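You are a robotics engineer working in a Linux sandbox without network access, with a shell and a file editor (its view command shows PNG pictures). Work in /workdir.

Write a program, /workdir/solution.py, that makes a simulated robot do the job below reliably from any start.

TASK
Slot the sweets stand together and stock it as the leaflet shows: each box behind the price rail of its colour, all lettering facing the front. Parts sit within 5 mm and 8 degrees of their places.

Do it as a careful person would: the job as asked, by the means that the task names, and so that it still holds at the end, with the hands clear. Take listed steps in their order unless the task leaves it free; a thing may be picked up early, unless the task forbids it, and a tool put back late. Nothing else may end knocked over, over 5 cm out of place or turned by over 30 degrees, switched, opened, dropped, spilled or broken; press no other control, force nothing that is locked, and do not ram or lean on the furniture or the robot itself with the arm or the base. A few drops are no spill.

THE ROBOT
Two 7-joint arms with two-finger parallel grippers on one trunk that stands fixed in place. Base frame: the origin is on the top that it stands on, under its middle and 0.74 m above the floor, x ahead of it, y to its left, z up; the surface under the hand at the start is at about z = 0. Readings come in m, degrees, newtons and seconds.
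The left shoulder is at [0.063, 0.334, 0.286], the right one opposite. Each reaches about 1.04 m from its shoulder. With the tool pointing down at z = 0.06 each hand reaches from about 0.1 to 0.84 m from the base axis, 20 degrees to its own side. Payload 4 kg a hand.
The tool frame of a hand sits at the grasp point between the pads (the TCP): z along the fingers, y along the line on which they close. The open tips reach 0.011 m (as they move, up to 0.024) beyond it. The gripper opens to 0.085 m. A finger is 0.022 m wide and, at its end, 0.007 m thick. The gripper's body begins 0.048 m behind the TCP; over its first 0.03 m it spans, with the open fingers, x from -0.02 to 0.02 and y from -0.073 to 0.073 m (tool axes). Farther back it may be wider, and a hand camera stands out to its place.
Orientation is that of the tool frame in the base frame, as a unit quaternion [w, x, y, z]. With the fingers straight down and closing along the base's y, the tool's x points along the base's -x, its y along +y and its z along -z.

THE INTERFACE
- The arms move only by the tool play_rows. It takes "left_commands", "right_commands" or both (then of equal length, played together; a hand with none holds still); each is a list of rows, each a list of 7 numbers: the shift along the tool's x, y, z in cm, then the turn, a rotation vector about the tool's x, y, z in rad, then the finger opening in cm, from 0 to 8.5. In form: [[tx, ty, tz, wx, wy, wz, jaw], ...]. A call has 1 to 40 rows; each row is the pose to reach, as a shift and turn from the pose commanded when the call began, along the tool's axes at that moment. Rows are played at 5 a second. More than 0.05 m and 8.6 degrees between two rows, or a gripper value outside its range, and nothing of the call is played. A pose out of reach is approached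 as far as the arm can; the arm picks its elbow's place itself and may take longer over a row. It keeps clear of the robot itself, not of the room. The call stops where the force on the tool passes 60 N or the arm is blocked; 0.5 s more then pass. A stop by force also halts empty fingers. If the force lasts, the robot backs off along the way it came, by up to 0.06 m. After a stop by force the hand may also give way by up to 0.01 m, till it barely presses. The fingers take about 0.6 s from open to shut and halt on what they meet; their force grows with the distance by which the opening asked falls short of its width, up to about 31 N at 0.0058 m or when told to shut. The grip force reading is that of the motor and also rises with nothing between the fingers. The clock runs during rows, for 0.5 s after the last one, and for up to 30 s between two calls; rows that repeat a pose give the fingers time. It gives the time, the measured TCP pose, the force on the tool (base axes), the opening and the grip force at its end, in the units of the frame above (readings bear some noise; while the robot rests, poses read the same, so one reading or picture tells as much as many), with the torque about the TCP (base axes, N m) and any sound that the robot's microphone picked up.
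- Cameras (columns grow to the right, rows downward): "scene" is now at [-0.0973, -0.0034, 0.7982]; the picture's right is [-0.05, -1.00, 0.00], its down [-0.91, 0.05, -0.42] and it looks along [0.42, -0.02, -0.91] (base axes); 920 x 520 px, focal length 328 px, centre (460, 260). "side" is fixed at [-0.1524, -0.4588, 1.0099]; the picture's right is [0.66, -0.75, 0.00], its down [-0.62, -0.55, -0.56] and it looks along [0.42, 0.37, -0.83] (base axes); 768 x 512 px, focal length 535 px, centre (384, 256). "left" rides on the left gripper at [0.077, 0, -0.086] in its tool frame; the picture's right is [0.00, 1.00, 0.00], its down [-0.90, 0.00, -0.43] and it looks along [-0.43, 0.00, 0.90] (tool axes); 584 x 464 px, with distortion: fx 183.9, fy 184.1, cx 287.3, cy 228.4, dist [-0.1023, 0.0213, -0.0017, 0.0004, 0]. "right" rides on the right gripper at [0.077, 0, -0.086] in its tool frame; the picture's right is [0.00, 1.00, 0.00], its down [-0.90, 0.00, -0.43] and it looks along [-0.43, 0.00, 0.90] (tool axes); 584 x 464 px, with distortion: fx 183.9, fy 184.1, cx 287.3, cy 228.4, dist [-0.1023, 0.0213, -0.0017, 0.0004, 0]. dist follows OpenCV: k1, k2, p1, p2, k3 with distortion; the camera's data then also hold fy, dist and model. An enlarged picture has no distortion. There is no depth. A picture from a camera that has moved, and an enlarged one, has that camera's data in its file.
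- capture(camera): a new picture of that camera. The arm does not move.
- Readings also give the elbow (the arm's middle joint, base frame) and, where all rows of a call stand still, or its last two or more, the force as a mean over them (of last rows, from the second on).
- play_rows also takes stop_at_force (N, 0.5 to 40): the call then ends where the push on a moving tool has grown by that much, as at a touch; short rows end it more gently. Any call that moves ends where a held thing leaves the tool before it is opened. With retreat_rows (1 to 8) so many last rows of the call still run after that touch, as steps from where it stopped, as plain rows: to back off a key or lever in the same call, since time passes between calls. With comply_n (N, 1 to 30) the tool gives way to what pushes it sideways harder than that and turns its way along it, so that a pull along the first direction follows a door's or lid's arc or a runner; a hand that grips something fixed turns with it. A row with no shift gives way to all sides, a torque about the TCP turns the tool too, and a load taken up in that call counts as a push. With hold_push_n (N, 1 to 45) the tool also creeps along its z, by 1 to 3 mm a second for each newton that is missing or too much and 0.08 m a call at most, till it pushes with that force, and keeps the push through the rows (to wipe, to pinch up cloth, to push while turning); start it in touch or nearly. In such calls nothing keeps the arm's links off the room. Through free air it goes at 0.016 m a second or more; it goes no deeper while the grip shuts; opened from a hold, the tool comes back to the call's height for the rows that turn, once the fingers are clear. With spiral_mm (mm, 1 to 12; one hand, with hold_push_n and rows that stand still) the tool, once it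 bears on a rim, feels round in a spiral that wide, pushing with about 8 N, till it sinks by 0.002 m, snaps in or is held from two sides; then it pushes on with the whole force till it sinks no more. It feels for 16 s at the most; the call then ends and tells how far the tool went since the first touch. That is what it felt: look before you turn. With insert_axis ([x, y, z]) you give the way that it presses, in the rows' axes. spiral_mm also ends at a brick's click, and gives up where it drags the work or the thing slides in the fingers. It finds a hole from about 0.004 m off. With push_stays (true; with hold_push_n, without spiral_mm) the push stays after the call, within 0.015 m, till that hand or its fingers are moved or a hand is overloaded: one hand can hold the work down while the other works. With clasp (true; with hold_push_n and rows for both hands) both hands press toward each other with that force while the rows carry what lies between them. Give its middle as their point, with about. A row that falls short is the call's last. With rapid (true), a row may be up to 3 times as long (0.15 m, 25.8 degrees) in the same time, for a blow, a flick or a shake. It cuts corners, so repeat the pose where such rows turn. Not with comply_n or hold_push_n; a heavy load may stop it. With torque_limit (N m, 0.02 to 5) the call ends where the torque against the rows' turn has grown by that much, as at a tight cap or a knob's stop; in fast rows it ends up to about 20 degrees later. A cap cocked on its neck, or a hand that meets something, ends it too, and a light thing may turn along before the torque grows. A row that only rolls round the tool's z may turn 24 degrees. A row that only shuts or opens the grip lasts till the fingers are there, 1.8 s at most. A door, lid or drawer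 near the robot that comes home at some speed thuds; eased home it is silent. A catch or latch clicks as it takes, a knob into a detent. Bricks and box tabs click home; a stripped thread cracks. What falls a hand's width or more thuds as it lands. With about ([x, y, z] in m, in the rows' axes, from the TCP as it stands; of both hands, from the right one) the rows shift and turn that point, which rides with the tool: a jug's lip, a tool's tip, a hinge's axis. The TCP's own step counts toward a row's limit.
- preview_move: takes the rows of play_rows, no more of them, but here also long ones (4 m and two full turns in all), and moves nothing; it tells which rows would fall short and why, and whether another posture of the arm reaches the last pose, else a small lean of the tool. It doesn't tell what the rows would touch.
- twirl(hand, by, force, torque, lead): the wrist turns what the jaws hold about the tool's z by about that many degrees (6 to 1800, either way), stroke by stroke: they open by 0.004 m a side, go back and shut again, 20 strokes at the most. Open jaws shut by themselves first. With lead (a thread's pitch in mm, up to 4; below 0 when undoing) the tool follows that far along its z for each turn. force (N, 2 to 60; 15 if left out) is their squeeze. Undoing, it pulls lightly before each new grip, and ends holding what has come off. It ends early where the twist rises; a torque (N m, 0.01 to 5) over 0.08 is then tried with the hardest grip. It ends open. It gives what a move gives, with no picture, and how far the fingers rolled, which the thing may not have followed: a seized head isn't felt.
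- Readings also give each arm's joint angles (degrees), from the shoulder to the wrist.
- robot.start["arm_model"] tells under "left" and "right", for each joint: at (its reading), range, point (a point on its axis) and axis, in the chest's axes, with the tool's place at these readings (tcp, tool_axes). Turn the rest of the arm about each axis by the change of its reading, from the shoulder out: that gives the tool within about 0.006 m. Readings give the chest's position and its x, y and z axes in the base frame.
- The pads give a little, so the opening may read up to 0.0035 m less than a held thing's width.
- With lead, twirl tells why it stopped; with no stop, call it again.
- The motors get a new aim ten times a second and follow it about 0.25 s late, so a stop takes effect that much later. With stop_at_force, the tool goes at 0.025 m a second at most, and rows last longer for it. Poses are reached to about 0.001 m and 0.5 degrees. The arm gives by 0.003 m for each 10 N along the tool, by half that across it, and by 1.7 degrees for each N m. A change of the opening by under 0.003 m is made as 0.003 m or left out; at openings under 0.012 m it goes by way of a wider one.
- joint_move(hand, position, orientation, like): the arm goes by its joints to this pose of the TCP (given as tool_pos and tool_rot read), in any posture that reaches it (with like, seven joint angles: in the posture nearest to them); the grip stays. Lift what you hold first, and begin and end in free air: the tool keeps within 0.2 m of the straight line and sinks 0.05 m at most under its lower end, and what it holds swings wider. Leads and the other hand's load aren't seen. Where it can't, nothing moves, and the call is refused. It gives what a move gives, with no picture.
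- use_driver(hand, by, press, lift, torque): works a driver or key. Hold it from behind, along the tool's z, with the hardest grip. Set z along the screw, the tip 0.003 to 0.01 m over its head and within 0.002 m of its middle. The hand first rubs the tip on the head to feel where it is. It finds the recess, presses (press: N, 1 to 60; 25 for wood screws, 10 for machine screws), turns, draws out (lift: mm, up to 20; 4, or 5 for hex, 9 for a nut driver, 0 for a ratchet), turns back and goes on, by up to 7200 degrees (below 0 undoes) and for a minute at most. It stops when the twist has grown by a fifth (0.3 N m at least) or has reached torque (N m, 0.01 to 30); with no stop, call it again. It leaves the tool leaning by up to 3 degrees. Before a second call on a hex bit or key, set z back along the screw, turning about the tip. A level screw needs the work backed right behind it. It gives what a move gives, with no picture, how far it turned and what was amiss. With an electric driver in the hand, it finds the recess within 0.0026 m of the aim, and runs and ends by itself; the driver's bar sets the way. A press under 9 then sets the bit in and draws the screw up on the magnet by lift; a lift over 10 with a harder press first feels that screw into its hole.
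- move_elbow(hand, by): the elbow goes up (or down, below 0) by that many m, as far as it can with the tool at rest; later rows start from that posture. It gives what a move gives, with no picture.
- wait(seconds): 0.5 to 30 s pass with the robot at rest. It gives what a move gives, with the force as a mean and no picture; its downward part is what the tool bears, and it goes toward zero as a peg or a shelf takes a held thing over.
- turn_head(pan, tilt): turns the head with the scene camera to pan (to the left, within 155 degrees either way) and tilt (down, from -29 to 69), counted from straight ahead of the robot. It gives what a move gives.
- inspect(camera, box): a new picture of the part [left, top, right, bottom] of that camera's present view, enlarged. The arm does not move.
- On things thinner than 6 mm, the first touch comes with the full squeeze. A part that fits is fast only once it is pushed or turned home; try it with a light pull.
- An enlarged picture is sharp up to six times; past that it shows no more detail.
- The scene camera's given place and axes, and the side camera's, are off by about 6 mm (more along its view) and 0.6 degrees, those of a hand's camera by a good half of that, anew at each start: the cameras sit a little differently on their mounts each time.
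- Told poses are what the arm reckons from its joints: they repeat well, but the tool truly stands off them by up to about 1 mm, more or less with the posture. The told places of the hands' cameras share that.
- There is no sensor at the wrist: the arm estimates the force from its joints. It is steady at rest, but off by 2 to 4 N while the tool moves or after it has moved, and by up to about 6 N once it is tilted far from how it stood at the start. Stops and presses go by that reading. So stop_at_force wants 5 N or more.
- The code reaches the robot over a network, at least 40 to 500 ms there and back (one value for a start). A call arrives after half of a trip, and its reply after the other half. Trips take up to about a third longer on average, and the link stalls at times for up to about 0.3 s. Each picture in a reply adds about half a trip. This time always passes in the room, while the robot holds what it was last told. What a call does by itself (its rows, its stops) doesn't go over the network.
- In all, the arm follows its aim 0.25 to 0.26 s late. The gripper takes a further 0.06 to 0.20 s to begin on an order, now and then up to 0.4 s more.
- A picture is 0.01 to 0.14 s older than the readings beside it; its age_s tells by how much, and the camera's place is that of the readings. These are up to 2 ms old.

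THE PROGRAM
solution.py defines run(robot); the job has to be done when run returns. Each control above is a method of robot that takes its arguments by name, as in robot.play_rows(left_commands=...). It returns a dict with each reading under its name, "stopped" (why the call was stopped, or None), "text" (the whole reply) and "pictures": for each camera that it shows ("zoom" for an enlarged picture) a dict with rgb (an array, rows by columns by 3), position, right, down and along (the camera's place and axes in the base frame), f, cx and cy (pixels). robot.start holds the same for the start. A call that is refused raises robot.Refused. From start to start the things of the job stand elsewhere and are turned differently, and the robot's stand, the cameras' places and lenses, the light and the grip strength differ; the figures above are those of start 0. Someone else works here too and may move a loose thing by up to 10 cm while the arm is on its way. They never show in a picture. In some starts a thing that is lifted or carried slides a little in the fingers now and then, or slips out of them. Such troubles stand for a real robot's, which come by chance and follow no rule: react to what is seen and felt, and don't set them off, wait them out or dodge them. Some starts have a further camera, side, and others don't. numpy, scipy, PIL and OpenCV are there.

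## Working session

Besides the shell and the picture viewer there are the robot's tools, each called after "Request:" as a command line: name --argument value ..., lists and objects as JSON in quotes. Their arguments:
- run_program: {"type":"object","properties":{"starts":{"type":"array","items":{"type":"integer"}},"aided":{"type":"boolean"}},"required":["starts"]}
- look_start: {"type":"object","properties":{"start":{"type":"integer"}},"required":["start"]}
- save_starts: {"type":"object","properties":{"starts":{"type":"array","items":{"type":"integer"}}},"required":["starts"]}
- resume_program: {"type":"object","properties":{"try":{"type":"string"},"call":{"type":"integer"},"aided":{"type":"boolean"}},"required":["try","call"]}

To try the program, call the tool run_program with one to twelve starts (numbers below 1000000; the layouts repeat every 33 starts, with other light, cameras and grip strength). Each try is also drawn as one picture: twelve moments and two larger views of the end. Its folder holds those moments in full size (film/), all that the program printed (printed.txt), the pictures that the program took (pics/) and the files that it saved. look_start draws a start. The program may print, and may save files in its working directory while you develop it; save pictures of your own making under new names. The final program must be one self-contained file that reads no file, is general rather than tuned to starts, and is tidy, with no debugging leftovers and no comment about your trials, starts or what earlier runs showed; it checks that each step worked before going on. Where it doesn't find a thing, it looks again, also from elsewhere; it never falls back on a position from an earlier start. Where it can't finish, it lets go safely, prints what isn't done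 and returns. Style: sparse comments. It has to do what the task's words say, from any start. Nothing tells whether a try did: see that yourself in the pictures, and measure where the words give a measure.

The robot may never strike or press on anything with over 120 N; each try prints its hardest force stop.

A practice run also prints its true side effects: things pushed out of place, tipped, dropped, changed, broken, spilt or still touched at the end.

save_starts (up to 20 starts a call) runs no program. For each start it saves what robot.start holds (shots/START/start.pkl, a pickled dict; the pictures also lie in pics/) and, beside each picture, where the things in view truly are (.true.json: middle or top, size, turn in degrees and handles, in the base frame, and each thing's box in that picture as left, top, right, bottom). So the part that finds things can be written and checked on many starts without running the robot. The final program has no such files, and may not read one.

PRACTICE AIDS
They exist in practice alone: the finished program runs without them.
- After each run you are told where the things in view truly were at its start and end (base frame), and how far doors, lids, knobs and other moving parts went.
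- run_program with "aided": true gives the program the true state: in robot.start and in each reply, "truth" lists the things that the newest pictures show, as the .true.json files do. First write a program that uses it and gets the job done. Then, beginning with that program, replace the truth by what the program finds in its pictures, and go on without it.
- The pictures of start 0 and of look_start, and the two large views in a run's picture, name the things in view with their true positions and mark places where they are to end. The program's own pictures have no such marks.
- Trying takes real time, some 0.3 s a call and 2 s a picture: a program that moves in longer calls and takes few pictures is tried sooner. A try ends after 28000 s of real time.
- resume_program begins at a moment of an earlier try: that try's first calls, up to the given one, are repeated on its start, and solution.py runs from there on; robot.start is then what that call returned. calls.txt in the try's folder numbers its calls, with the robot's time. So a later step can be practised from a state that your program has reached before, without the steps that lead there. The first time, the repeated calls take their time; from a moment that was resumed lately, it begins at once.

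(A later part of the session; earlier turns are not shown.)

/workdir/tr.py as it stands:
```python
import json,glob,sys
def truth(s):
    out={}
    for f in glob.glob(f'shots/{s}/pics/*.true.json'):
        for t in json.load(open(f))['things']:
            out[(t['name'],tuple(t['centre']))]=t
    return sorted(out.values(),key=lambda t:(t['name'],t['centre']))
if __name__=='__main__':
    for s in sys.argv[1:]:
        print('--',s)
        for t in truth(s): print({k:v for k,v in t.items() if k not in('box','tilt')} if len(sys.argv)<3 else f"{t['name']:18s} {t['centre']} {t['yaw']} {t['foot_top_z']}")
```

```bash
cd /workdir && cat src/p6_job.py
```

```text
# ---------------------------------------------------------------- the job

# For each long part: the axis along which it lies, and how far from the middle its two ends enter.
ENDS = {'side': (X, 102.), 'rail': (Y, 85.), 'shelf': (Y, SIDE_Y), 'header': (Y, SIDE_Y), 'box': (Y, 20.)}
LEAD = 7.
DITHER = (0, 0, .8, -.8, 0, 1.5, -1.5, 0)
MEETING_SPOTS = ((350, 320), (420, 370), (330, 450), (500, 420))
FAULTS = (Setback, ValueError, ArithmeticError, IndexError, cv2.error)


class Job(Bench):
    def __init__(self, robot):
        super().__init__(robot)
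        self.handled, self.banned = None, set()

    # ------------------------------------------------------------ choosing what to do

    def cheapest(self, parts, choice, onward):
        arms, other = self.body.arms, self.body.other
        tolls = {arm: 3. * (other(arm).T[2, 3] < 500) for arm in arms}
        for lean in (25, 55):
            plans = [best_plan(part, choice[part.kind], {a: self.room(a, part, other=other(a).rest(lean)) for a in arms},
                               tolls, onward, self.banned) for part in parts]
            if any(plans):
                plan = min(filter(None, plans), key=lambda p: p.cost)
                plan.rest = lean
                return plan
        return None

    def direct(self, parts, goals):
        return self.cheapest(parts, GRASPS, lambda arm, room, grasp, picks: best_place(arm, room, goals, grasp, grasp.G, picks))

    def receptions(self, giver, part, G, held, seat, ways):
        """Grasps by which the other arm can take over a part held at G and bring it to the seat, cheapest first."""
        taker, found = self.body.other(giver), []
        room = self.room(taker, part, other=giver.rest())
        for grasp in GRASPS[part.kind]:
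            if ways.get((taker, grasp), True) and (gap := hands_gap(part, G, held, grasp)) > 6:
                if (taker, grasp) not in ways:
                    ways[taker, grasp] = best_place(taker, room, seat.goals(), grasp, grasp.G, [(0, taker.rest())])
                if ways[taker, grasp]:
                    found.append((grasp.cost + (14 - gap) / 2 + ways[taker, grasp].cost, grasp))
            if len(found) > 7:
                break
        return sorted(found, key=lambda r: r[0])

    def relayed(self, part, seat):
        """A plan in which one hand takes the part anyhow and hands it to the other."""
        ways = {}

        def onward(arm, room, grasp, picks):
            found = self.receptions(arm, part, grasp.G, grasp, seat, ways)
            return Way(found[0][0] + min(c for c, _ in picks), None, 0, arm.rest()) if found else None
        return self.cheapest([part], SPARE_GRASPS, onward)

    def free_spots(self, part, lie=np.eye(4), *shunned):
        """Poses on the table where the part would be clear of everything, the roomy ones first."""
        x, y = self.base.T[:2, 3]
        spots = [T for kind, T in self.vacated if kind == part.kind and T[2, 2] > .95]
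        spots += sorted((flat(px, y + dy, 0, yaw) @ lie for px in np.arange(70, x + 61, 30) for dy in np.arange(-510, 511, 30)
                         for yaw in (0, 90)), key=lambda T: norm(T[:2, 3] - (250, 0)))
        others = Solid.join([self.scenery(part), self.backdrop, MAST_PLATE, Solid.of((x - 135, x + 125, y - 135, y + 135, 0, 200)),
                             *shunned])
        posts = np.vstack([MAST[:5]] + [arm.kin.spheres(arm.q)[0, :5] for arm in self.body.arms])
        frames = Solid.join(SHAPES[kind].solid.at(T) for kind, T in self.vacated if kind == 'shelf' and T[2, 3] > 8)
        taken = []
        for room, T in itertools.product((22, 8), spots):
            solid = part.shape.solid.at(T)
            low = solid.corners().min(0)
            if low[0] > 2 * room and solid.gap(others) > room and solid.gap_to_spheres(posts) > 16 + 2 * room \
                    and all(apart(T, other)[0] > 50 for other in taken) \
                    and (low[2] > 2 or solid.distance(self.clutter).min(initial=99) > room + 3 and solid.gap(frames) > room - 12):
                taken.append(T)
                yield T

    def aside(self, part, seat=None, *shunned):
        """A plan that sets the part down on the table; with a seat, so that it can be taken from there to that."""
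        lying = part.T
        for T in itertools.islice(self.free_spots(part, np.eye(4), *shunned), 8 * (part.kind in ('box', 'shelf'))):
            plan = self.direct([part], [(T @ turn(Z, a), (0,)) for a in ((0, 180) if T[2, 3] < 2 else (0,))])
            if plan:
                part.T = plan.way.goal
                onward = seat is None or self.direct([part], seat.goals())
                part.T = lying
                if onward:
                    return plan
        return None

    def plans(self, seat):
        """Ways toward filling the seat, the simplest first, each with the seat if it ends there."""
        way = SHAPES[seat.kind].solid.at([shift(z=h) @ seat.goal() for h in (0, 15, 30)])
        fitting = [p for p in self.loose() if seat.takes(p)]
        blocking = [p for p in self.loose() if p.solid().gap(way) < 1][:1]
        groups = [blocking] if blocking else [[p for p in fitting if p.stray], [p for p in fitting if not p.stray]]
        for parts in groups:
            parts = [p for p in parts if p in fitting]
            yield self.direct(parts, seat.goals()), seat
            for part in parts:
                yield self.aside(part, seat), None
                yield self.relayed(part, seat), seat
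        wanted = Solid.join(p.solid() for p in blocking or fitting)
        for part in blocking + [p for p in self.loose() if p not in fitting and p.solid().gap(wanted) < 38]:
            yield self.aside(part, None, wanted.grown(25)), None

    def plan(self):
        empty = [seat for seat in self.seats if not seat.part]
        due = [s for s in empty if s.kind == 'rail'] if empty[0].kind == 'rail' else empty[:1]
        for seat in due:
            for plan, end in self.plans(seat):
                if plan:
                    plan.seat = end
                    return plan
        any(self.drag(part, seat) for seat in due for part in self.loose() if part.stray and seat.takes(part))
        raise Setback(f'there is no way to bring the {empty[0].name} to its place')

    def drag(self, part, seat):
        """Draws a part that offers no hold into the open, with the shut fingertips pressed on it."""
        body, lying = self.body, part.T
        rooms = {arm: self.room(arm, part, other=body.other(arm).rest()) for arm in body.arms}
        for move in escapes(part, rooms[body.arms[0]])[:40]:
            part.T = pose(move) @ lying
            useful = self.direct([part], seat.goals()) or self.relayed(part, seat)
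            part.T = lying
            options = [(*way, arm) for arm in body.arms if useful for way in presses(arm, rooms[arm], part, move)]
            if options:
                _, q, T, arm = min(options, key=lambda o: o[0])
                note('drag', part, arm.name, move, np.round(untwist(T)))  #D
                self.rest(body.other(arm))
                body.set_jaw(arm, 0)
                self.go(arm, q)
                self.handled = part
                body.move(arm, shift(z=12) @ T)
                if not body.move(arm, shift(z=-5) @ T, 3, stop_at_force=5) and (arm.T - T)[2, 3] < 6:
                    body.move(arm, pose(move) @ arm.aim, 6, hold_push_n=7)
                    note('  dragged', untwist(inv(T) @ arm.T), arm.force)  #D
                    part.T, arm.aim = pose(move) @ part.T, arm.T
                body.move(arm, shift(z=HOVER) @ arm.aim, 20)
                return True
        return False

    # ------------------------------------------------------------ taking a part

    def shown(self, name, P):
        """Those of the points that the robot doesn't hide from the camera."""
        hands, arms = self.body.blockers()
        eye = self.body.camera_pose(name)[:3, 3]
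        seen = ~(hands.hides(eye, P) | spheres_hide(arms, eye, P))
        return P[seen] if seen.sum() > 3 else P

    def examine(self, arm, part, spot):
        """Measures a part under the hand, and its neighbours."""
        body = self.body
        near = [p for p in self.loose() if p is not part and p.solid().gap(part.solid(), 70.) < 70]
        view = body.look(arm.name, self.shown(arm.name, np.vstack([apply(part.T, part.shape.points), patch(spot, 70, 70)])))
        found = self.track(part, view)
        self.follow([view], near)
        keep('pick', view, [part] + near, None, self)  #D
        if not found:
            self.lose(part)
        if self.lacking():
            raise Setback('a part is not where it was')

    def fetch(self):
        body = self.body
        for _ in range(8):
            plan = self.plan()
            arm, part, grasp = plan.arm, plan.part, plan.grasp
            note('plan', plan.seat.name if plan.seat else 'ASIDE %s' % untwist(plan.way.goal), arm.name, 'cost %.1f' % plan.cost, 'at', np.round(untwist(part.T)), 'G', np.round(grasp.G[:3, 3]), np.round(grasp.G[:3, 2], 2), np.round(grasp.G[:3, 0], 1), grasp.width, plan.opening, plan.way.lean, plan.rest, 'RELAY' * (plan.way.goal is None))  #D
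            self.rest(body.other(arm), plan.rest)
            body.set_jaw(arm, plan.opening)
            self.go(arm, plan.pick)
            expected = part.T
            self.examine(arm, part, (part.T @ grasp.G)[:3, 3])
            moved, turned = apart(expected, part.T)
            if moved > 20 or turned > 15 or pick_gap(self.room(arm, part), part, grasp, plan.opening) < 1.5:
                continue
            if not body.reaches(arm, part.T @ grasp.G):
                note('  out of reach')  #D
                self.banned.add((arm, grasp))
                continue
            self.handled, lying, up = part, part.T, upward(part, grasp)
            self.seize(arm, part, grasp, up)
            self.vacated.append((part.kind, lying))
            if not body.play(arm, [pose(h * up) @ arm.aim for h in (3, 9, 18, 32, 48, HOVER)]):
                raise Setback(f'the {part} does not come up')
            return plan
        raise Setback('there is no hold on the next part')

    def grip(self, arm, part, grasp):
        self.body.set_jaw(arm, grasp.width - 3.2 if part.kind == 'box' else 0)
        return -min(1.6 if part.kind == 'box' else 3.6, grasp.width / 2) < arm.width - grasp.width < 2 + grasp.askew / 6

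    def seize(self, arm, part, grasp, up):
        """Comes down on the part, against the direction up, and closes the fingers on it."""
        body, T, opening = self.body, part.T @ grasp.G, arm.jaw
        body.move(arm, pose(48 * up) @ T)
        there = any(body.move(arm, T, 5., stop_at_force=9) or (arm.T - T)[:3, 3] @ up < 3 for _ in range(2))
        if not there or not self.grip(arm, part, grasp):
            note('  missed', there, arm.width, untwist(inv(T) @ arm.T))  #D
            self.banned.add((arm, grasp))
            body.set_jaw(arm, opening)
            body.move(arm, pose(HOVER * up) @ T)
            raise Setback(f'the fingers did not get hold of the {part}')
        note('  gripped', round(arm.width, 1), arm.force, untwist(inv(T) @ arm.T))  #D
        arm.held, arm.held_width, arm.grasp = part, arm.width, grasp
        arm.grip = twist(untwist(inv(arm.T) @ T) * (1, 0, 1, 0, 1, 0)) @ inv(grasp.G)

    def let_go(self, arm):
        """Opens a little first, so that a thin part that is flicked falls back upright."""
        body, grasp, part = self.body, arm.grasp, arm.held
        arm.held = None
        if part.kind == 'side':
            body.play(arm, [arm.aim] * 4, jaw=12.5)
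        body.set_jaw(arm, grasp.release)
        body.play(arm, [shift(z=h) @ arm.aim for h in (6, 18, 38, HOVER)])

    def set_down(self, arm, way):
        part, T = arm.held, way.goal @ inv(arm.grip)
        self.go(arm, arm.kin.solve(shift(z=HOVER) @ T, way.posture)[0][0])
        self.body.move(arm, shift(z=25) @ T, 20)
        self.body.move(arm, shift(z=-2) @ T, 4, stop_at_force=7)
        self.let_go(arm)
        part.T = way.goal

    def put_away(self, arm):
        """Sets down what the hand holds, where such a part lay or else on the free table."""
        part = arm.held
        self.rest(self.body.other(arm))
        lie = turn(Y, 180) @ arm.grip
        lie = shift(z=-part.shape.solid.at(lie).corners()[:, 2].min()) @ lie
        others = Solid.join(p.solid() for p in [self.base] + self.parts if p is not part)
        former = [T for kind, T in self.vacated[::-1] if kind == part.kind and part.shape.solid.at(T).gap(others) > 1]
        for least in (1., -4.):
            for T in itertools.chain(former, self.free_spots(part, lie)):
                goals = [(T @ flip, (0,)) for flip in part.shape.flips[:1 if part.kind == 'side' else 4]]
                way = best_place(arm, self.room(arm), goals, arm.grasp, inv(arm.grip), [(0, arm.q)], least)
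                if way:
                    return self.set_down(arm, way)
        raise Setback(f'there is no place to put the {part} down')

    # ------------------------------------------------------------ passing a part from hand to hand

    def meet(self, giver, D):
        """Brings the hands together so that the free one stands back from the pose D of the giver's tool frame."""
        taker, options = self.body.other(giver), []
        room = self.room(giver, other=taker.rest())
        facing = aligning(unit(apply(D, WRIST) - WRIST), unit(taker.kin.points[1] - giver.kin.points[1]))
        for (toll, (x, z)), angle in itertools.product(enumerate(MEETING_SPOTS), range(0, 360, 30)):
            A = shift(x, max(0, self.right_limit + 590), z) @ turn(Y, angle) @ facing @ pose(-D[:3, 3] / 2)
            for first, a in sorted(stances(giver, room, A, 0 * Z, giver.width), key=lambda s: s[0])[:1]:
                if sweep_gaps(giver, room, a[None]).min() > 28:
                    rest = self.room(taker, other=a)
                    options += [(toll + first + second + travel(giver.q, a) / 2, a, b)
                                for second, b in stances(taker, rest, A @ D, -2 * (A @ D)[:3, 2], taker.jaw)
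                                if sweep_gaps(taker, rest, b[None]).min() > 10]
        if options:
            _, a, b = min(options, key=lambda o: o[0])
            note('  meet', len(options), round(_, 1), np.round(a), np.round(b))  #D
            self.rest(taker)
            self.go(giver, a)
            self.go(taker, b)
        return bool(options)

    def regard(self, giver):
        """Measures a held part with the cameras of both hands."""
        part = giver.held
        P = part.shape.solid.grown(22).at(part.T).corners()
        views = [self.body.look(arm.name, P) for arm in (giver, self.body.other(giver))]
        self.body.check_hold(giver)
        eye, pinch, askew, results = views[0].T, giver.T @ shift(z=15), giver.grasp.askew, []
        across = max(np.vstack([part.T[:3, :3].T, -part.T[:3, :3].T]), key=lambda axis: axis @ pinch[:3, 1])
< truncated 28 characters >igning(across @ pinch[:3, :3], Y) @ inv(pinch) @ part.T
        for start, flip in itertools.product([part.T] + [squared] * bool(askew), part.shape.flips[:1 + 3 * (part.kind == 'shelf')]):
            part.T, views[0].T = start @ flip, eye
            play = Freedom([part], (3, .6 + askew / 24, 3, 1.5 + askew / 3, 4, 1), pinch)
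            self.fit(views, [part], play, (12, 2, 10, 3 + askew / 2, 14, 2), .85, (1.5, .9, .5), (2., 1.2))
            mismatch = Freedom([views[0], part], (1.5, 1.5, 1.5, .3, .3, .3), giver.T)
            for reaches in ((2., 1.2), (1., .7)):
                refine(self.outlines(views, [part]), [play, mismatch], reaches)
            results.append((part.T, *agreement(self.outlines(views, [part])), views[0].T))
            note('  regard', play.v, mismatch.v, np.round([agreement(self.outlines([v], [part])) for v in views], 2).ravel())  #D
        part.T, share, _, views[0].T = max(results, key=merit)
        for v in views: keep('regard', v, [part], None, self)  #D
        if share < .4:
            raise Setback(f'the {part} is not in the hand as it should be')
        orient(part, views, self.scenery(part), part.T)
        giver.grip = inv(giver.T) @ part.T

    def hand_over(self, giver, seat):
        """Passes the part to the other hand, which takes it so that it can put it in the seat."""
        body, taker, part, ways = self.body, self.body.other(giver), giver.held, {}
        if part.kind == 'rail' and any(self.meet(giver, shift(z=60) @ turn(axis, 180)) for axis in (X, Y)):
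            self.regard(giver)
        for _ in range(3):
            self.rest(taker)
            for _, grasp in self.receptions(giver, part, inv(giver.grip), giver.grasp, seat, ways):
                body.set_jaw(taker, grasp.openings[0])
                if (taker, grasp) not in self.banned and self.meet(giver, giver.grip @ grasp.G):
                    break
            else:
                break
            note('  taking', np.round(grasp.G[:3, 3]), np.round(grasp.G[:3, 2], 2), np.round(grasp.G[:3, 0], 1), grasp.width)  #D
            expected = part.T @ grasp.G
            self.regard(giver)
            T = part.T @ grasp.G
            if max(apart(expected, T)) < 25 and hands_gap(part, inv(giver.grip), giver.grasp, grasp) > 3 \
                    and body.reaches(taker, T):
                self.seize(taker, part, grasp, -T[:3, 2])
                giver.held = None
                body.set_jaw(giver, giver.grasp.release)
                body.play(giver, [giver.aim @ shift(z=-h) for h in (6, 18, 38, HOVER, 90)])
                self.rest(giver)
                return taker
        raise Setback(f'the {part} cannot be passed to the {taker.name} hand')

    # ------------------------------------------------------------ measuring at the stand

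    def witness(self, arm, P, top):
        """A second view of the points, from the head or else from the other hand."""
        scenery = self.scenery(arm.held).grown(-1)
        hands, arms = self.body.blockers()

        def worth(name):
            T = self.body.camera_pose(name)
            inside = unit(apply(inv(T), P))[:, 2] > .65
            return np.mean(inside & ~Solid.join([hands, scenery]).hides(T[:3, 3], P) & ~spheres_hide(arms, T[:3, 3], P))
        view, mate = self.stand_view(top), self.body.other(arm).name
        views = [view] if self.anchor(view) else []
        if (not views or worth('scene') < .5 * worth(mate)) and worth(mate) > .15:
            view = self.body.look(mate, np.vstack([P, self.base.solid().corners()]))
            share, amount = self.register(view, (4, 4, 4, .3, .3, .4))
            note('  witness', mate, np.round((worth(mate), worth('scene'), share, amount), 2))  #D
            views += [view] * bool(share > .55 and amount > 30)
        return views

    def sight(self, arm, seat, part):
        """Measures the part, held or let go, together with the stand; gives the share of its outline that is found."""
        self.level()
        own = apply(part.T, part.shape.points)
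        around = apply(seat.goal(), part.shape.solid.grown(14).corners())
        near = np.vstack([apply(s.part.T, s.part.shape.points) for s in seat.supports])
        view = self.body.look(arm.name, self.shown(arm.name, np.vstack([own, around, near])))
        hidden = near[~view.shows(near, Solid.of())]
        subject = hidden if len(seat.supports) == 2 and arm.held and len(hidden) else own
        others = []
        for second in (part.kind != 'box', True):
            if second and not others:
                others = self.witness(arm, subject, own[:, 2].max() if part.kind == 'header' else 120)
            whole = Freedom(self.stand() + others, (2, 2, 1.5, .15, .15, .3), self.base.T)
            share = self.fit([view], self.steady(), whole, (4, 4, 2.5, .2, .2, .6), .7, (1.5, .8))[0]
            if share > .5 or others:
                break
        if share < .5 and not others:
            raise Setback('the stand is not where it was')
        views = [view] + others
        freedoms = [whole] + [Freedom([v], (3, 3, 3, .2, .2, .2)) for v in others]
        firm = [p for p in self.stand() if p.kind in ('base', 'side', 'shelf') and p is not part]
        for p in firm[1:]:
            freedoms.append(Freedom([p], np.add(PLAY[p.kind], (0, 0, .15, .05, .05, 0))))
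            if p.kind == 'side' and len(seat.supports) == 2:
                self.fit(views, [p], freedoms[-1], (0, 0, 0, 4.5, 0, 0), .8, (1.5, .9, .5), ())
                freedoms[-1].v[:] = 0
        if arm.held:
            play = Freedom([part], (3, .4, 3, .2, 2.5, .2), arm.T @ shift(z=12))
            self.fit(views, [part], play, (4, 1, 5, .4, 3, .4), .9, (1.5, .9, .5), (1.5, 1.))
            self.fit(views, [part], play, (14, 1, 24, .4, 14, .4), .7, (1.5, .9, .5), (1.5, 1.))
        else:
            play = Freedom([part], np.add(PLAY[part.kind], (.6, .6, .6, .6, .6, .3)))
            self.fit(views, [part], play, 2 * play.sigma + (0, 0, seat.depth, 2, 2, 0), .8, (1.5, .9, .5), (1.5, 1.))
        found = play.v.copy()  #D
        play.v *= .3
        for reaches in ((1.5, 1.), (.7, .5)):
            refine(self.outlines(views, firm + [part]), freedoms + [play], reaches)
        if arm.held:
            arm.grip = inv(arm.T) @ part.T
        note('  sight whole', whole.v, 'play', play.v + .7 * found, 'leans', np.array([p.seat.error(p.T)[3] for p in firm if p.kind == 'side']), 'spare %.1f' % seat.spare(), 'error', seat.error(part.T))  #D
        for v in views: keep('sight', v, firm + [part], (*agreement(self.outlines([v], [part])), *agreement(self.outlines([v], firm))), self)  #D
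        return agreement(self.outlines(views, [part]))[0]

    # ------------------------------------------------------------ putting a part in its place

    def align(self, arm, target, point):
        """Brings a point of the held part over its target by the arm's readings, coming from above each time."""
        for _ in range(3):
            off = apply(target, point) - apply(arm.held.T, point)
            note('    align', off)  #D
            if abs(off[1]) < .45 and abs(off[0]) < .8:
                return
            aim = pose(off * (.8, .8, 0)) @ arm.aim
            self.body.play(arm, [shift(z=h) @ aim for h in (2, 2, 1, 0)])

    def offer(self, arm, seat, lean, dither):
        """Lowers the part into its seat, one end ahead of the other; tells how high it has stayed."""
        body, part = self.body, arm.held
        goal = seat.nearest(part.T)
        axis, half = ENDS[part.kind]
        on_tabs, hand = len(seat.supports) == 2, inv(arm.grip)
        axis = axis * (np.sign(hand[:3, 0 if on_tabs else 3] @ axis) or 1)
        across = np.cross(Z, axis)
        slope = 0 if part.kind == 'box' else np.degrees(LEAD / 2 / half)

        def at(height, slide=0., tilt=0., aside=0.):
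            end = pose(half * axis)
            return (goal @ pose(slide * axis + aside * across + height * Z) @ turn(Y, -lean)
                    @ end @ turn(across, tilt) @ inv(end))
        first, second = (seat.spare() / 2, dither - seat.spare() / 2) if on_tabs else (-2., 1.) if slope else (0., 0.)
        entry = at(seat.depth + 3, first, slope)
        above = shift(z=max(0., (part.T - entry)[2, 3])) @ entry
        body.play(arm, body.line(arm.aim, above @ hand, 20) + body.line(above @ hand, shift(z=3) @ entry @ hand, 15)
                  + [shift(z=h) @ entry @ hand for h in (1.5, 0)])
        if on_tabs:
            self.align(arm, entry, half * axis)
        trim = pose((arm.aim - entry @ hand)[:3, 3] * (on_tabs, on_tabs, 0))
        heights = np.linspace(seat.depth + 2, seat.depth - LEAD / 2, 6 if on_tabs else 13)
        sway = (0 if on_tabs else 1.) * np.exp(.5j * np.pi * np.arange(len(heights)))
        sway[-1] = 0
        body.play(arm, [trim @ at(h, first + s.real * (not slope), slope, s.imag + dither * (not on_tabs)) @ hand
                        for h, s in zip(heights, sway)])
        lag = (arm.T - arm.aim)[2, 3]
        note('    entered', seat.error(part.T), 'lag %.1f' % lag, arm.force)  #D
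        if lag > 2 and arm.force[2] > 5:
            return seat.depth
        way = [at(heights[-1], second, slope)] * 2 + [at(heights[-1] - k * .3, second, slope * (1 - k / 5)) for k in range(1, 6)]
        way = (way if slope else []) + [at(h, 0) for h in np.arange(heights[-1] - 3, 0, -2.)] + [at(-.8)]
        if not body.play(arm, [trim @ T @ hand for T in way], stop_at_force=12) \
                and 2 < seat.error(part.T)[2] < seat.depth - 5:
            body.move(arm, trim @ at(-.8) @ hand, 1.5, stop_at_force=16)
        note('    pushed', seat.error(part.T), arm.force)  #D
        return seat.error(part.T)[2]

    def straighten(self, arm, seat, part, held_at):
        """Takes a leaning side between the fingers once more."""
        for _ in range(3):
            if abs(seat.error(part.T)[3]) < 1.2:
                return
            self.body.set_jaw(arm, 36)
            self.body.move(arm, shift(z=2) @ held_at, 5, stop_at_force=8)
            self.grip(arm, part, arm.grasp)
            arm.held, arm.grip = part, inv(held_at) @ seat.goal()
            self.let_go(arm)
            part.T = seat.goal()
            self.sight(arm, seat, part)

    def deliver(self, arm, seat):
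        """Brings the held part over its seat and measures it there; gives the arm that then holds it and the lean."""
        part = arm.held
        for _ in range(4):
            way = next(filter(None, (best_place(arm, self.room(arm), seat.goals(), arm.grasp, inv(arm.grip), [(0, arm.q)], least)
                                     for least in (2.5, .5))), None)
            if not way:
                arm = self.hand_over(arm, seat)
                continue
            hover = way.goal @ shift(-18 * (part.kind == 'shelf'), 0, HOVER) @ turn(Y, -way.lean) @ inv(arm.grip)
            self.go(arm, arm.kin.solve(hover, way.posture)[0][0])
            if self.sight(arm, seat, part) < .35:
                raise Setback(f'the {part} is not in the hand as it should be')
            goal = seat.nearest(way.goal)
            moved, turned = apart(goal, way.goal)
            gap = place_gap(self.room(arm), goal @ turn(Y, -way.lean) @ inv(arm.grip), arm.grasp)
            note('  deliver', np.round((moved, turned, gap, way.lean), 1))  #D
            if moved < 15 and turned < 5 and gap > 0:
                return arm, way.lean
        raise Setback(f'the {part} does not get to its place')

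    def place(self, arm, seat):
        body, part = self.body, arm.held
        arm, lean = self.deliver(arm, seat)
        for dither in DITHER:
            high = self.offer(arm, seat, lean, dither)
            if high < 2.2:
                break
            body.move(arm, shift(z=seat.depth + 16 - seat.error(part.T)[2]) @ arm.aim, 8)
            self.sight(arm, seat, part)
        else:
            raise Setback(f'the {seat.name} does not go in')
        held_at = arm.aim
        self.let_go(arm)
        part.T, part.seat = seat.nearest(part.T), seat
        share = self.sight(arm, seat, part)
        if part.kind == 'side':
            self.straighten(arm, seat, part, held_at)
        note('PLACED', seat.name, seat.error(part.T), round(share, 2))  #D
        if share < .3 or not seat.holds(part.T):
            raise Setback(f'the {seat.name} does not sit in its place')
        seat.part = part

    # ------------------------------------------------------------ the whole job

    def recover(self):
        """Frees the hands and finds out afresh how things stand."""
        body = self.body
        for arm in body.arms:
            if arm.held:
                self.put_away(arm)
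            elif arm.grasp and arm.jaw < arm.grasp.width:
                body.set_jaw(arm, arm.grasp.release)
                body.move(arm, shift(z=raised(arm, self.room(arm, self.handled), arm.q)[:4][-1][0]) @ arm.aim, 25)
        if self.handled:
            self.lose(self.handled)
            self.handled = None
        self.find_stand()
        for _ in range(3):
            for kind, colour in self.lacking():
                part = self.seek(kind, colour)
                for seat in self.seats:
                    if seat.ready() and seat.takes(part) and seat.holds(part.T):
                        part.seat, seat.part = seat, part
            self.audit()
            if not self.lacking():
                return

    def advance(self):
        plan = self.fetch()
        if plan.seat:
            self.place(plan.arm, plan.seat)
        else:
            self.set_down(plan.arm, plan.way)
        self.handled = None
        if plan.seat and plan.part.stray or not self.undone():
            self.audit()

    def undone(self):
        return [seat.name for seat in self.seats if not seat.part] if self.seats else ['whole stand']

    def work(self):
        """Fills seat after seat; gives up when many tries in a row bring it no further."""
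        tries, fewest, trouble = 0, np.inf, None
        while tries < 10:
            try:
                if not self.seats:
                    self.survey()
                elif trouble or self.lacking():
                    self.recover()
                elif self.undone():
                    self.advance()
                else:
                    return None
                trouble = None
            except FAULTS as fault:
                note('SETBACK', fault if isinstance(fault, Setback) else traceback.format_exc())  #D
                trouble = fault
            tries += bool(trouble) or .25
            if self.seats and len(self.undone()) < fewest:
                tries, fewest, self.banned = 0, len(self.undone()), set()
        return trouble

    def finish(self):
        for arm in self.body.arms:
            with suppress(*FAULTS):
                if arm.held:
                    self.put_away(arm)
        for arm in self.body.arms:
            with suppress(*FAULTS):
                self.rest(arm)
```

```bash
cd /workdir && cat fake.py && cat droptest.py
```

```text
"""Offline stand-in for the robot (no dynamics): python3 fake.py start [event ...]
events: drop:N[:lie] slide:N move:N base:N  (N = number of the pick), upto:K (seats), from:K (first K seats already filled), seed:S"""
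import sys,os,pickle,shutil,itertools,time
import numpy as np,cv2
sys.path.insert(0,'/workdir')
import replay
from tr import truth
from numpy.linalg import inv,norm
from scipy.spatial.transform import Rotation
COL={'yellow':(200,160,40),'red':(150,35,30),'green':(30,115,55),'blue':(40,70,160),'tan':(165,125,85),'white':(190,188,180),
     'dark':(30,25,15),'wood':(95,62,35),'black':(35,35,35),'table':(100,102,106),'pocket':(150,148,142),'ink':(215,210,200)}
NAMES={'stepped side':('side','tan'),'white shelf':('shelf','white'),'gum box':('box','blue'),'mint box':('box','green'),'toffee box':('box','red'),
 'blue price rail':('rail','blue'),'green price rail':('rail','green'),'red price rail':('rail','red')}
def looks(m,kind,c):
    if kind=='base':
        return [((-112,112,-120,120,0,10),c),((-102.7,102.7,-103,103,10,10.1),'dark'),((-110,-100,-85,85,22,22.05),'red')]+[((*s,10,22),c) for s in
          [(-112,112,-93.4,93.4),(-112,112,102.6,120),(-112,112,-120,-102.6),(-112,-102.7,-103,103),(102.7,112,-103,103)]]
    if kind=='shelf':
        out=[((-28,28,a,b,0,4),c) for a,b in((-93.25,93.25),(102.75,110),(-110,-102.75))]
        xs=(-28,-24,-19,-11.15,-8.7,8.7,21.15,28)
        for x0,x1 in zip(xs,xs[1:]):
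            x=(x0+x1)/2; cuts=[]
            if -24<x<-19: cuts=[(-85.7,85.7,4.1,'dark')]
            if -11.15<x<21.15: cuts=[(y-21.15,y+21.15,6,'pocket') for y in(-62,0,62)]
            if abs(x)<8.7: cuts=[(-102.75,-93.25,0,None)]+cuts+[(93.25,102.75,0,None)]
            y=-110
            for a,b,h,k in cuts:
                out.append(((x0,x1,y,a,0,12),c)); y=b
                if k: out.append(((x0,x1,a,b,1,h),k))
            out.append(((x0,x1,y,110,0,12),c))
        return out
    S=m.SHAPES[kind].solid; out=[(tuple(np.c_[cc-h,cc+h].ravel()),c) for cc,h in zip(S.c,S.h)]
    if kind=='header': out+=[((-2.55,-2.5,-85,85,19,59),'red')]+[((-2.6,-2.55,y,y+9,28,50),'ink') for y in range(-70,70,20)]
    if kind=='rail': out+=[((-2.05,-2,y,y+4,11,22),'ink') for y in range(-45,45,9)]
    if kind=='box':
        out=[((-14.7,14.7,-19.7,19.7,.3,55.7),c)]
        for s in(-1,1):
            x=sorted((s*14.7,s*14.75))
            out+=[((*x,*r),'ink') for r in((-7,7,11,15),(-7,7,23,27),(-9,-5,13,25),(5,9,13,25),(-15,15,33,36),(-13,13,44,47))]
    return out
FACES=[(0,1,3,2),(4,6,7,5),(0,4,5,1),(2,3,7,6),(0,2,6,4),(1,5,7,3)]
LIGHT=np.array([-.35,.2,.9])
def render(m,items,spheres,T,f,cx,cy,W,H,rng):
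    k=2; f*=k; cx=(cx+.5)*k-.5; cy=(cy+.5)*k-.5; img=np.zeros((H*k,W*k,3),np.uint8)+110; zb=np.zeros((H*k,W*k),np.float32); Ti=inv(T)
    for solid,cols in items:
        C=m.apply(Ti,solid.corners()).reshape(-1,8,3)
        for b,c,R,col in zip(C,solid.c,solid.R,cols):
            if b[:,2].max()<8: continue
            for fi,fc in enumerate(FACES):
                nw=R[:,fi//2]*(1 if fi%2 else -1); n=Ti[:3,:3]@nw; P=b[list(fc)]; d=n@P[0]
                if d>-1e-3: continue
                if P[:,2].min()<8:
                    Q=[]
                    for p,q in zip(P,np.roll(P,-1,0)):
                        if p[2]>=8: Q.append(p)
                        if (p[2]>=8)!=(q[2]>=8): Q.append(p+(q-p)*(8-p[2])/(q[2]-p[2]))
                    if len(Q)<3: continue
                    P=np.array(Q)
                uv=P[:,:2]/P[:,2:]*f+(cx,cy)
                x0,y0=np.maximum(np.ceil(uv.min(0)),0).astype(int); x1,y1=np.minimum(np.floor(uv.max(0))+1,(W*k,H*k)).astype(int)
                if x1<=x0 or y1<=y0: continue
                u=np.arange(x0,x1,dtype=np.float32)[None]; v=np.arange(y0,y1,dtype=np.float32)[:,None]
                w=np.float32(n[0]/f/d)*(u-np.float32(cx))+(np.float32(n[1]/f/d)*(v-np.float32(cy))+np.float32(n[2]/d))
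                ok=w>zb[y0:y1,x0:x1]; e=np.roll(uv,-1,0)-uv; sg=np.sign((uv[:,0]*e[:,1]-uv[:,1]*e[:,0]).sum())
                for p,q in zip(np.float32(uv),np.float32(e*sg)): ok&=q[0]*(v-p[1])>=q[1]*(u-p[0])
                zb[y0:y1,x0:x1][ok]=w[ok]; img[y0:y1,x0:x1][ok]=np.array(COL[col])*(.62+.38*max(nw@LIGHT,-.3))
    for s,col in spheres:
        c=m.apply(Ti,s[:3]); r=s[3]*.85
        if c[2]<r+10 or norm(c[:2])>1.6*c[2]: continue
        x,y=c[:2]/c[2]*f+(cx,cy); r=r*f/c[2]; x0,y0=max(0,int(x-r)),max(0,int(y-r)); x1,y1=min(W*k,int(x+r)),min(H*k,int(y+r))
        if x1<=x0 or y1<=y0: continue
        v,u=np.ogrid[y0:y1,x0:x1]; ok=((u-x)**2+(v-y)**2<r*r)&(1/c[2]>zb[y0:y1,x0:x1]); zb[y0:y1,x0:x1][ok]=1/c[2]; img[y0:y1,x0:x1][ok]=col
    img=cv2.GaussianBlur(cv2.resize(img,(W,H),interpolation=cv2.INTER_AREA),(0,0),.7)
    return np.uint8(np.clip(img+1.5*rng.standard_normal(img.shape,dtype=np.float32),0,255))
LIES={'up':(0,0,0),'front':(0,90,0),'back':(0,-90,0),'left':(90,0,0),'right':(-90,0,0),'down':(180,0,0)}
KLIES={'box':list(LIES),'rail':['front','back'],'header':['front','back'],'side':['left','right'],'shelf':['up','down','down','front']}
class Fake:
    class Refused(Exception): pass
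    def __init__(s,m,start,events):
        s.m=m; s.ev=[e.split(':') for e in events]; opt={e[0]:int(e[1]) for e in s.ev}; s.opt=opt
        s.rng=np.random.default_rng(start+1000*opt.get('seed',0)); s.t=0; s.picks=0; s.pending=[]; s.said=set(); s.calls=0
        s.st=st=pickle.load(open(f'/workdir/shots/{start}/start.pkl','rb'))
        b=pickle.load(open('/workdir/bases.pkl','rb'))[start]
        s.base=m.Part('base','yellow',m.flat(*b[:2,3],0,0)); s.parts=[]
        os.chdir('/workdir'); tt=truth(start)
        for t in tt:
            k,c=NAMES[t['name']]; T=m.flat(*(1000*np.array(t['centre'])),t['yaw']+(0 if k=='side' else 90))
            if k=='shelf' and t['tilt']>2: T=T@m.turn(m.Y,t['tilt'])
            s.parts.append(m.Part(k,c,T@m.shift(*-m.SHAPES[k].centre)))
        g=[p for p in s.parts if (p.kind,p.colour)==('rail','green')][0]
        s.rack=m.flat(*m.apply(g.T,(44,0,0))[:2],0,m.heading(g.T)); s.parts.append(m.Part('header','yellow',s.rack@m.shift(z=6)))
        x,y=s.base.T[:2,3]
        s.props=[m.Part('carton','white',s.base.T@m.flat(208,-360,0,4)),m.Part('leaflet','white',s.base.T@m.flat(150,350,0,-2)@m.turn(m.Y,27))]; s.fixed=m.Solid.join(p.solid() for p in s.props)
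        for kind,c,n in m.KIT:
            while sum((p.kind,p.colour)==(kind,c) for p in s.parts)<n:
                p=m.Part(kind,c,np.eye(4)); s.parts.append(p); s.scatter(p,(x-180,y),'up',12)
        s.seats=m.leaflet(s.base)
        for seat in s.seats: seat.part=m.Part(seat.kind,seat.colour,seat.goal())
        for seat in s.seats[:opt.get('from',0)]: [p for p in s.parts if (p.kind,p.colour)==(seat.kind,seat.colour) and not p.seat][0].seat=seat
        for p in s.parts:
            if p.seat: p.T=p.seat.part.T
        s.arms={n:m.Arm(st,n) for n in m.HANDS}
        s.mount={n:inv(a.T)@m.told_pose(st['pictures'][n]) for n,a in s.arms.items()}
        for a in s.arms.values(): a.T=a.aim=a.kin.forward(a.q)[0][0]; a.err=m.twist(s.rng.normal(size=6)*(.4,.4,.3,0,0,0))
        s.off={n:m.twist(s.rng.normal(size=6)*np.array((2,2,4,.2,.2,.2))*(1.5 if n=='scene' else 1)) for n in('scene',*m.HANDS)}
        s.head=m.pose((-98.4,0,797.2),Rotation.from_matrix(np.array([[0,-1,0],[-.9144,0,-.4048],[.4048,0,-.9144]]).T).as_matrix())
        s.start=dict(st,**s.reply()); s.start['pictures']={n:dict(st['pictures'][n],**s.axes(s.told(n))) for n in s.off}
        for p in s.start['pictures'].values(): p['rgb']=np.zeros_like(p['rgb'])+110
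    def say(s,*a):
        k=' '.join(str(x) for x in a if not isinstance(x,float))
        if k not in s.said: s.said.add(k); s.m.note('SIM',*a); print('  SIM',s.calls,*[round(x,1) if isinstance(x,float) else x for x in a],flush=True)
    def others(s,*wo):
        m=s.m; return m.Solid.join([p.solid() for p in [s.base]+s.parts if p not in wo]+[s.fixed,m.MAST_PLATE,m.Solid.of((-155,101,-126,126,0,5.5)).at(s.rack)])
    def scatter(s,p,xy,lie,clear=1):
        if lie in('lean','rack'):
            m=s.m; p.T=s.rack@(m.shift(1.5,15,19)@m.turn(m.Y,-67) if lie=='lean' else m.shift(-10,8,18+p.shape.size[0]/2)@m.turn(m.Y,90)); return
        m=s.m; O=m.Solid.join([s.others(p),m.Solid.of((-60,60,-60,60,0,99),(0,120,270,390,0,99),(0,120,-390,-270,0,99))])
        for i in range(3000):
            T=m.flat(*(xy+s.rng.normal(size=2)*(15+i/6)),0,s.rng.uniform(0,360))@m.twist((0,0,0,*LIES[lie]))@m.shift(*-p.shape.centre)
            p.T=m.shift(z=-p.shape.solid.at(T).corners()[:,2].min())@T
            if p.solid().gap(O)>clear and 60<p.centre()[0]<s.base.T[0,3]+60: return
    def axes(s,T): return dict(position=T[:3,3]/1000,right=T[:3,0],down=T[:3,1],along=T[:3,2])
    def told(s,n): return s.head if n=='scene' else s.arms[n].T@s.mount[n]
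    def reply(s,stopped=None,dt=0):
        s.t+=dt; s.calls+=1; r={'stopped':stopped,'text':'','t':s.t,'pictures':{}}
        for n,a in s.arms.items():
            x,y,z,w=Rotation.from_matrix(a.T[:3,:3]).as_quat()
            r.update({f'{n}_tool_pos':a.T[:3,3]/1000,f'{n}_tool_rot':[w,x,y,z],f'{n}_joint angles':a.q.copy(),f'{n}_grip_width':a.width/1000,f'{n}_ft_force':[0,0,0]})
        return r
    def true(s,a): return a.err@a.T
    def put(s,a,q):
        m=s.m; a.q=q; a.T=a.kin.forward(q)[0][0]; T=s.true(a); mate=[b for b in s.arms.values() if b is not a][0]
        if a.held:
            a.held.T=T@a.grip; a.way+=norm(T[:3,3]-a.last); a.last=T[:3,3]
            for e in list(s.pending):
                if e[0] in('drop','slide') and a.way>e[-1]:
                    s.pending.remove(e); p=a.held
                    if e[0]=='slide':
                        d=T[:3,:3].T@-m.Z*(1,0,1); a.grip=m.pose(d*(6 if p.kind in('rail','shelf') else 14))@a.grip; s.say('slide',p,s.picks)
                    else:
                        a.held=None; a.width=a.jaw; lie=e[2] if len(e)>3 else s.rng.choice(KLIES[p.kind]); s.scatter(p,p.centre()[:2],lie); s.say('DROP',p,lie,p.centre().round())
        hand=m.hand_solid(a.width).at(T); S=a.kin.spheres(q)[0]
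        near=[p for p in [s.base]+s.parts if norm(p.centre()-T[:3,3])<400 and p is not a.held]
        for p in near:
            g=min(hand.gap(p.solid(),2.),p.solid().gap_to_spheres(S[10:])+4)
            if g<-.8: s.say('HIT hand',a.name,p,s.picks,float(g))
            if a.held and a.held.solid().gap(p.solid(),2.)<(-16.5 if p.seat or p is s.base else -1): s.say('HIT held',a.held,p,s.picks)
        g=min(hand.gap(m.Solid.join([s.fixed,m.MAST_PLATE,m.hand_solid(mate.width).at(s.true(mate))])),hand.corners()[:,2].min()+1,hand.gap_to_spheres(np.vstack([m.MAST,mate.kin.spheres(mate.q)[0]]))+3,m.sphere_gaps(S[10:],np.vstack([m.MAST,mate.kin.spheres(mate.q)[0]])).min()+5)
        if g<0: s.say('HIT room',a.name,s.picks,float(g))
    def jaw(s,a,w):
        m=s.m; T=s.true(a); mate=[b for b in s.arms.values() if b is not a][0]; before=a.jaw; a.jaw=w
        if a.held and w>a.width+.5:
            p,a.held=a.held,None; a.width=w
            if mate.held is p: mate.grip=inv(s.true(mate))@p.T; return
            for seat in s.seats:
                if (seat.kind,seat.colour)==(p.kind,p.colour):
                    e=m.untwist(inv(seat.nearest(p.T))@p.T)
                    if norm(e[:3])<25:
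                        if abs(e[:2]).max()<2 and -4<e[2]<seat.depth-1 and abs(e[[3,5]]).max()<2.5 and abs(e[4])<6: p.T=seat.nearest(p.T); p.seat=seat; return
                        s.say('MISPLACED',seat.name,e.round(1))
            R=p.T[:3,:3]; i=abs(R[2]).argmax(); low=p.solid().corners()[:,2].min()
            if abs(R[2,i])>.97 and -4<low<16:
                up=R[:,i]*np.sign(R[2,i]); c=p.centre(); p.T=m.pose(c)@m.twist((0,0,0,*np.degrees(np.cross(up,m.Z))))@m.pose(-c)@p.T
                if low<5: p.T=m.shift(z=-p.solid().corners()[:,2].min())@p.T
            else: s.scatter(p,p.centre()[:2],s.rng.choice(KLIES[p.kind])); s.say('FELL',p,s.picks,float(low))
        elif not a.held:
            if w<a.width:
                tip=m.tip_reach(w); G=np.stack(np.meshgrid(np.linspace(-10,10,5),np.arange(-a.width/2,a.width/2,.1),tip-np.r_[3.5,5,7,10,15,22,30]),-1).reshape(-1,3)
                for p in s.parts:
                    if norm(p.centre()-T[:3,3])>200: continue
                    I=G[p.solid().distance(m.apply(T,G)).min(0)<=0]
                    if len(I)>3 and np.ptp(I[:,1])>w:
                        if mate.held is not p and not(s.opt.get('stay') and s.picks==1):
                            R=p.T[:3,:3]; i=abs(T[:3,1]@R).argmax(); ax=R[:,i]*np.sign(T[:3,1]@R[:,i]); c=m.apply(T,I.mean(0))
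                            p.T=m.pose(c)@m.twist((0,0,0,*np.degrees(np.cross(ax,T[:3,1]))))@m.pose(-c)@p.T
                            I=G[p.solid().distance(m.apply(T,G)).min(0)<=0]
                            p.T=m.pose(-T[:3,1]*(I[:,1].max()+I[:,1].min())/2)@p.T
                        a.width=np.ptp(I[:,1]); a.held=p; p.seat=None; a.grip=inv(T)@p.T; a.way=0; a.last=T[:3,3]; s.picks+=1
                        s.pending=[e+[s.rng.uniform(30,330)] for e in s.ev if int(e[1])==s.picks and e[0] in('drop','slide')]
                        return
            a.width=w
    def meddle(s,a):
        m=s.m
        for e in list(s.ev):
            if e[0]=='move' and int(e[1])==s.picks+1 and a.T[2,3]<190 and not a.held and a.jaw<80:
                p=min(s.parts,key=lambda p:norm(p.centre()-a.T[:3,3]+(0,0,80)))
                if not p.seat: s.ev.remove(e); s.scatter(p,p.centre()[:2]+m.unit(s.rng.normal(size=2))*70,'up',8); s.say('MOVED',p,p.centre().round())
            if e[0]=='base' and int(e[1])==s.picks and a.held:
                s.ev.remove(e); D=s.base.T@m.flat(*s.rng.uniform(0,1,2)*(30,-20)+(10,0),0,s.rng.uniform(-10,10))@inv(s.base.T)
                for p in [s.base]+[p for p in s.parts if p.seat]+[x.part for x in s.seats]: p.T=D@p.T
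                s.say('BASE MOVED',m.untwist(s.base.T).round())
    def targets(s,k):
        for n,a in s.arms.items():
            if k.get(n+'_commands'): return a,[(a.aim@s.m.twist(np.r_[np.array(r[:3])*10,np.degrees(r[3:6])]),r[6]*10) for r in k[n+'_commands']]
    def play_rows(s,**k):
        a,rows=s.targets(k); last=a.aim
        assert len(rows)<=40
        for T,w in rows:
            v=s.m.untwist(inv(last)@T); last=T
            if norm(v[:3])>50 or norm(v[3:])>(24 if norm(v[:5])<.01 else 8.6) or not 0<=w<=85: raise s.Refused('row too long %s'%v)
        for T,w in rows:
            q,ok=a.kin.solve(T,a.q)
            if not ok[0] or (q[0]<a.kin.limit[:,0]).any() or (q[0]>a.kin.limit[:,1]).any(): s.say('out of reach',s.picks); a.aim=a.T; return s.reply('short',1)
            if a.jaw==0 and not a.held:
                hand=s.m.hand_solid(0).at(a.err@T); under=[p for p in s.parts if hand.gap(p.solid())<(2 if k.get('hold_push_n') else 0)]
                if under and k.get('stop_at_force'): a.aim=a.T; return s.reply('force',1)
                for p in under*bool(k.get('hold_push_n')): p.T=s.m.pose((T-a.T)[:3,3]*(1,1,0))@p.T; s.say('DRAGGED',p)
            a.aim=T; s.put(a,q[0]); s.jaw(a,w); s.meddle(a)
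        return s.reply(None,.5+.2*len(rows))
    def preview_move(s,**k):
        a,rows=s.targets(k); q=a.q
        for T,w in rows:
            q,ok=a.kin.solve(T,q)
            if not ok[0]: return {f'{a.name} hand would fall short':True}
        return {}
    def joint_move(s,hand,position,orientation,like):
        a=s.arms[hand]; goal=np.array(like); d=abs(goal-a.q).max()
        for q in np.linspace(a.q,goal,int(d/4)+2)[1:]: s.put(a,q); s.meddle(a)
        a.aim=a.T; return s.reply(None,1+d/25)
    def wait(s,seconds): return s.reply(None,seconds)
    def turn_head(s,pan,tilt): return s.reply(None,1)
    def capture(s,camera):
        r=s.reply(); r['pictures']={camera:dict(s.start['pictures'][camera],**s.axes(s.told(camera)))}; return r
    def inspect(s,camera,box):
        m=s.m; L=s.st['pictures'][camera]; H,W=L['rgb'].shape[:2]; l,t,r,b=box
        assert 0<=l<r<=W and 0<=t<b<=H,box
        P=np.array([(l,t),(r,t),(l,b),(r,b)],float); K=np.array([[L['f'],0,L['cx']],[0,L['f'],L['cy']],[0,0,1]])
        xy=cv2.undistortPoints(P[:,None],K,np.array(L.get('dist',np.zeros(5)),float))[:,0]
        lo,hi=xy.min(0),xy.max(0); f=min(W/(hi-lo)[0],H/(hi-lo)[1]); cx,cy=np.array((W,H))/2-f*(lo+hi)/2
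        items=[]
        def add(spec,T): items.append((m.Solid.of(*[x[0] for x in spec]).at(T),[x[1] for x in spec]))
        add([((-300,1500,-1500,1500,-20,0),'table')],np.eye(4)); items.append((s.fixed,['white']*2)); items.append((m.MAST_PLATE.grown(-3),['black']))
        add([((a+4,a+40,-126,126,0,16),'wood') for a in(-176,-132,-88,-44,0,44)]+[((-155,101,-126,126,0,5.5),'dark')],s.rack)
        for p in [s.base]+s.parts: add(looks(m,p.kind,p.colour),p.T)
        spheres=[(x,60) for x in m.MAST[:-4]]
        for a in s.arms.values():
            h=m.hand_solid(a.width).grown(-.5).at(s.true(a)); h=m.Solid(*(np.delete(x,[4,5,6] if a.name==camera else [],0) for x in(h.c,h.R,h.h))); items.append((h,['black']*len(h.c))); spheres+=[(x,170) for x in a.kin.spheres(a.q)[0]]
        T=s.told(camera); true=(T if camera=='scene' else s.arms[camera].err@T)@s.off[camera]
        out=s.reply(None,.3); out['pictures']={'zoom':dict(s.axes(T),f=f,cx=cx,cy=cy,rgb=render(m,items,spheres,true,f,cx,cy,W,H,s.rng))}
        return out
if __name__=='__main__':
    start=int(sys.argv[1]); d='/workdir/out/'+'_'.join(sys.argv[1:]).replace(':','')
    shutil.rmtree(d,ignore_errors=True); os.makedirs(d); os.chdir(d); m=replay.module(); R=Fake(m,start,sys.argv[2:]); os.chdir(d)
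    k0,k1=R.opt.get('from',0),R.opt.get('upto',18)
    if k0 or k1<18:
        take,survey=m.Job.take_stock,m.Job.survey
        def quick(job):
            job.base=m.Part('base','yellow',R.base.T.copy()); job.seats=m.leaflet(job.base); job.rack=R.rack; job.body.face_table()
            for n,c in job.body.cameras.items(): c.offset=R.off[n]
            for p in R.parts:
                q=m.Part(p.kind,p.colour,p.T.copy()); job.parts.append(q)
                if p.seat: q.seat=job.seats[R.seats.index(p.seat)]; q.seat.part=q
            job.props=list(R.props); job.fence(); job.seats=job.seats[:k1]
            for a in job.body.arms: job.rest(a)
        m.Job.survey=quick
    m.run(R)
    print('RESULT',sys.argv[1:],'seated %d of %d'%(sum(p.seat is not None for p in R.parts),k1),'picks',R.picks,'calls',R.calls)


_start = Job.deliver
_rng, _done = [None], set()
def _deliver(self, arm, seat):
    i = self.seats.index(seat)
    if _rng[0] is None:
        _rng[0] = np.random.default_rng(int(abs(self.body.robot.start['right_tool_pos'][0]) * 1e4) + SEED)
        _rng.append([int(_rng[0].choice(c)) for c in CHOICES])
    rng = _rng[0]
    if i in _rng[1] and i not in _done:
        _done.add(i)
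        way = best_place(arm, self.room(arm), seat.goals(), arm.grasp, inv(arm.grip), [(0, arm.q)], .5)
        f = float(np.clip(rng.uniform(*SPAN), 0, 1))
        if way and f > 0:
            rise, postures, sink = route(arm, self.room(arm), way.posture)
            a = arm.kin.solve(shift(z=rise) @ arm.T, arm.q)[0][0]
            Q = np.vstack([np.linspace(arm.q, a, 1 + int(rise / 25))] + [np.linspace(p, q, 2 + int(abs(p - q).max() / 4)) for p, q in zip([a] + postures, postures)])
            self.go(arm, Q[int(f * (len(Q) - 1))])
        note('TEST drop', arm.held, round(f, 2), np.round(arm.held.centre()))
        jaw = arm.jaw
        self.body.play(arm, [shift(*(rng.normal(size=2) * 8), 5) @ arm.aim], jaw=arm.width + 5)
        self.body.set_jaw(arm, jaw)
    return _start(self, arm, seat)
Job.deliver = _deliver
```

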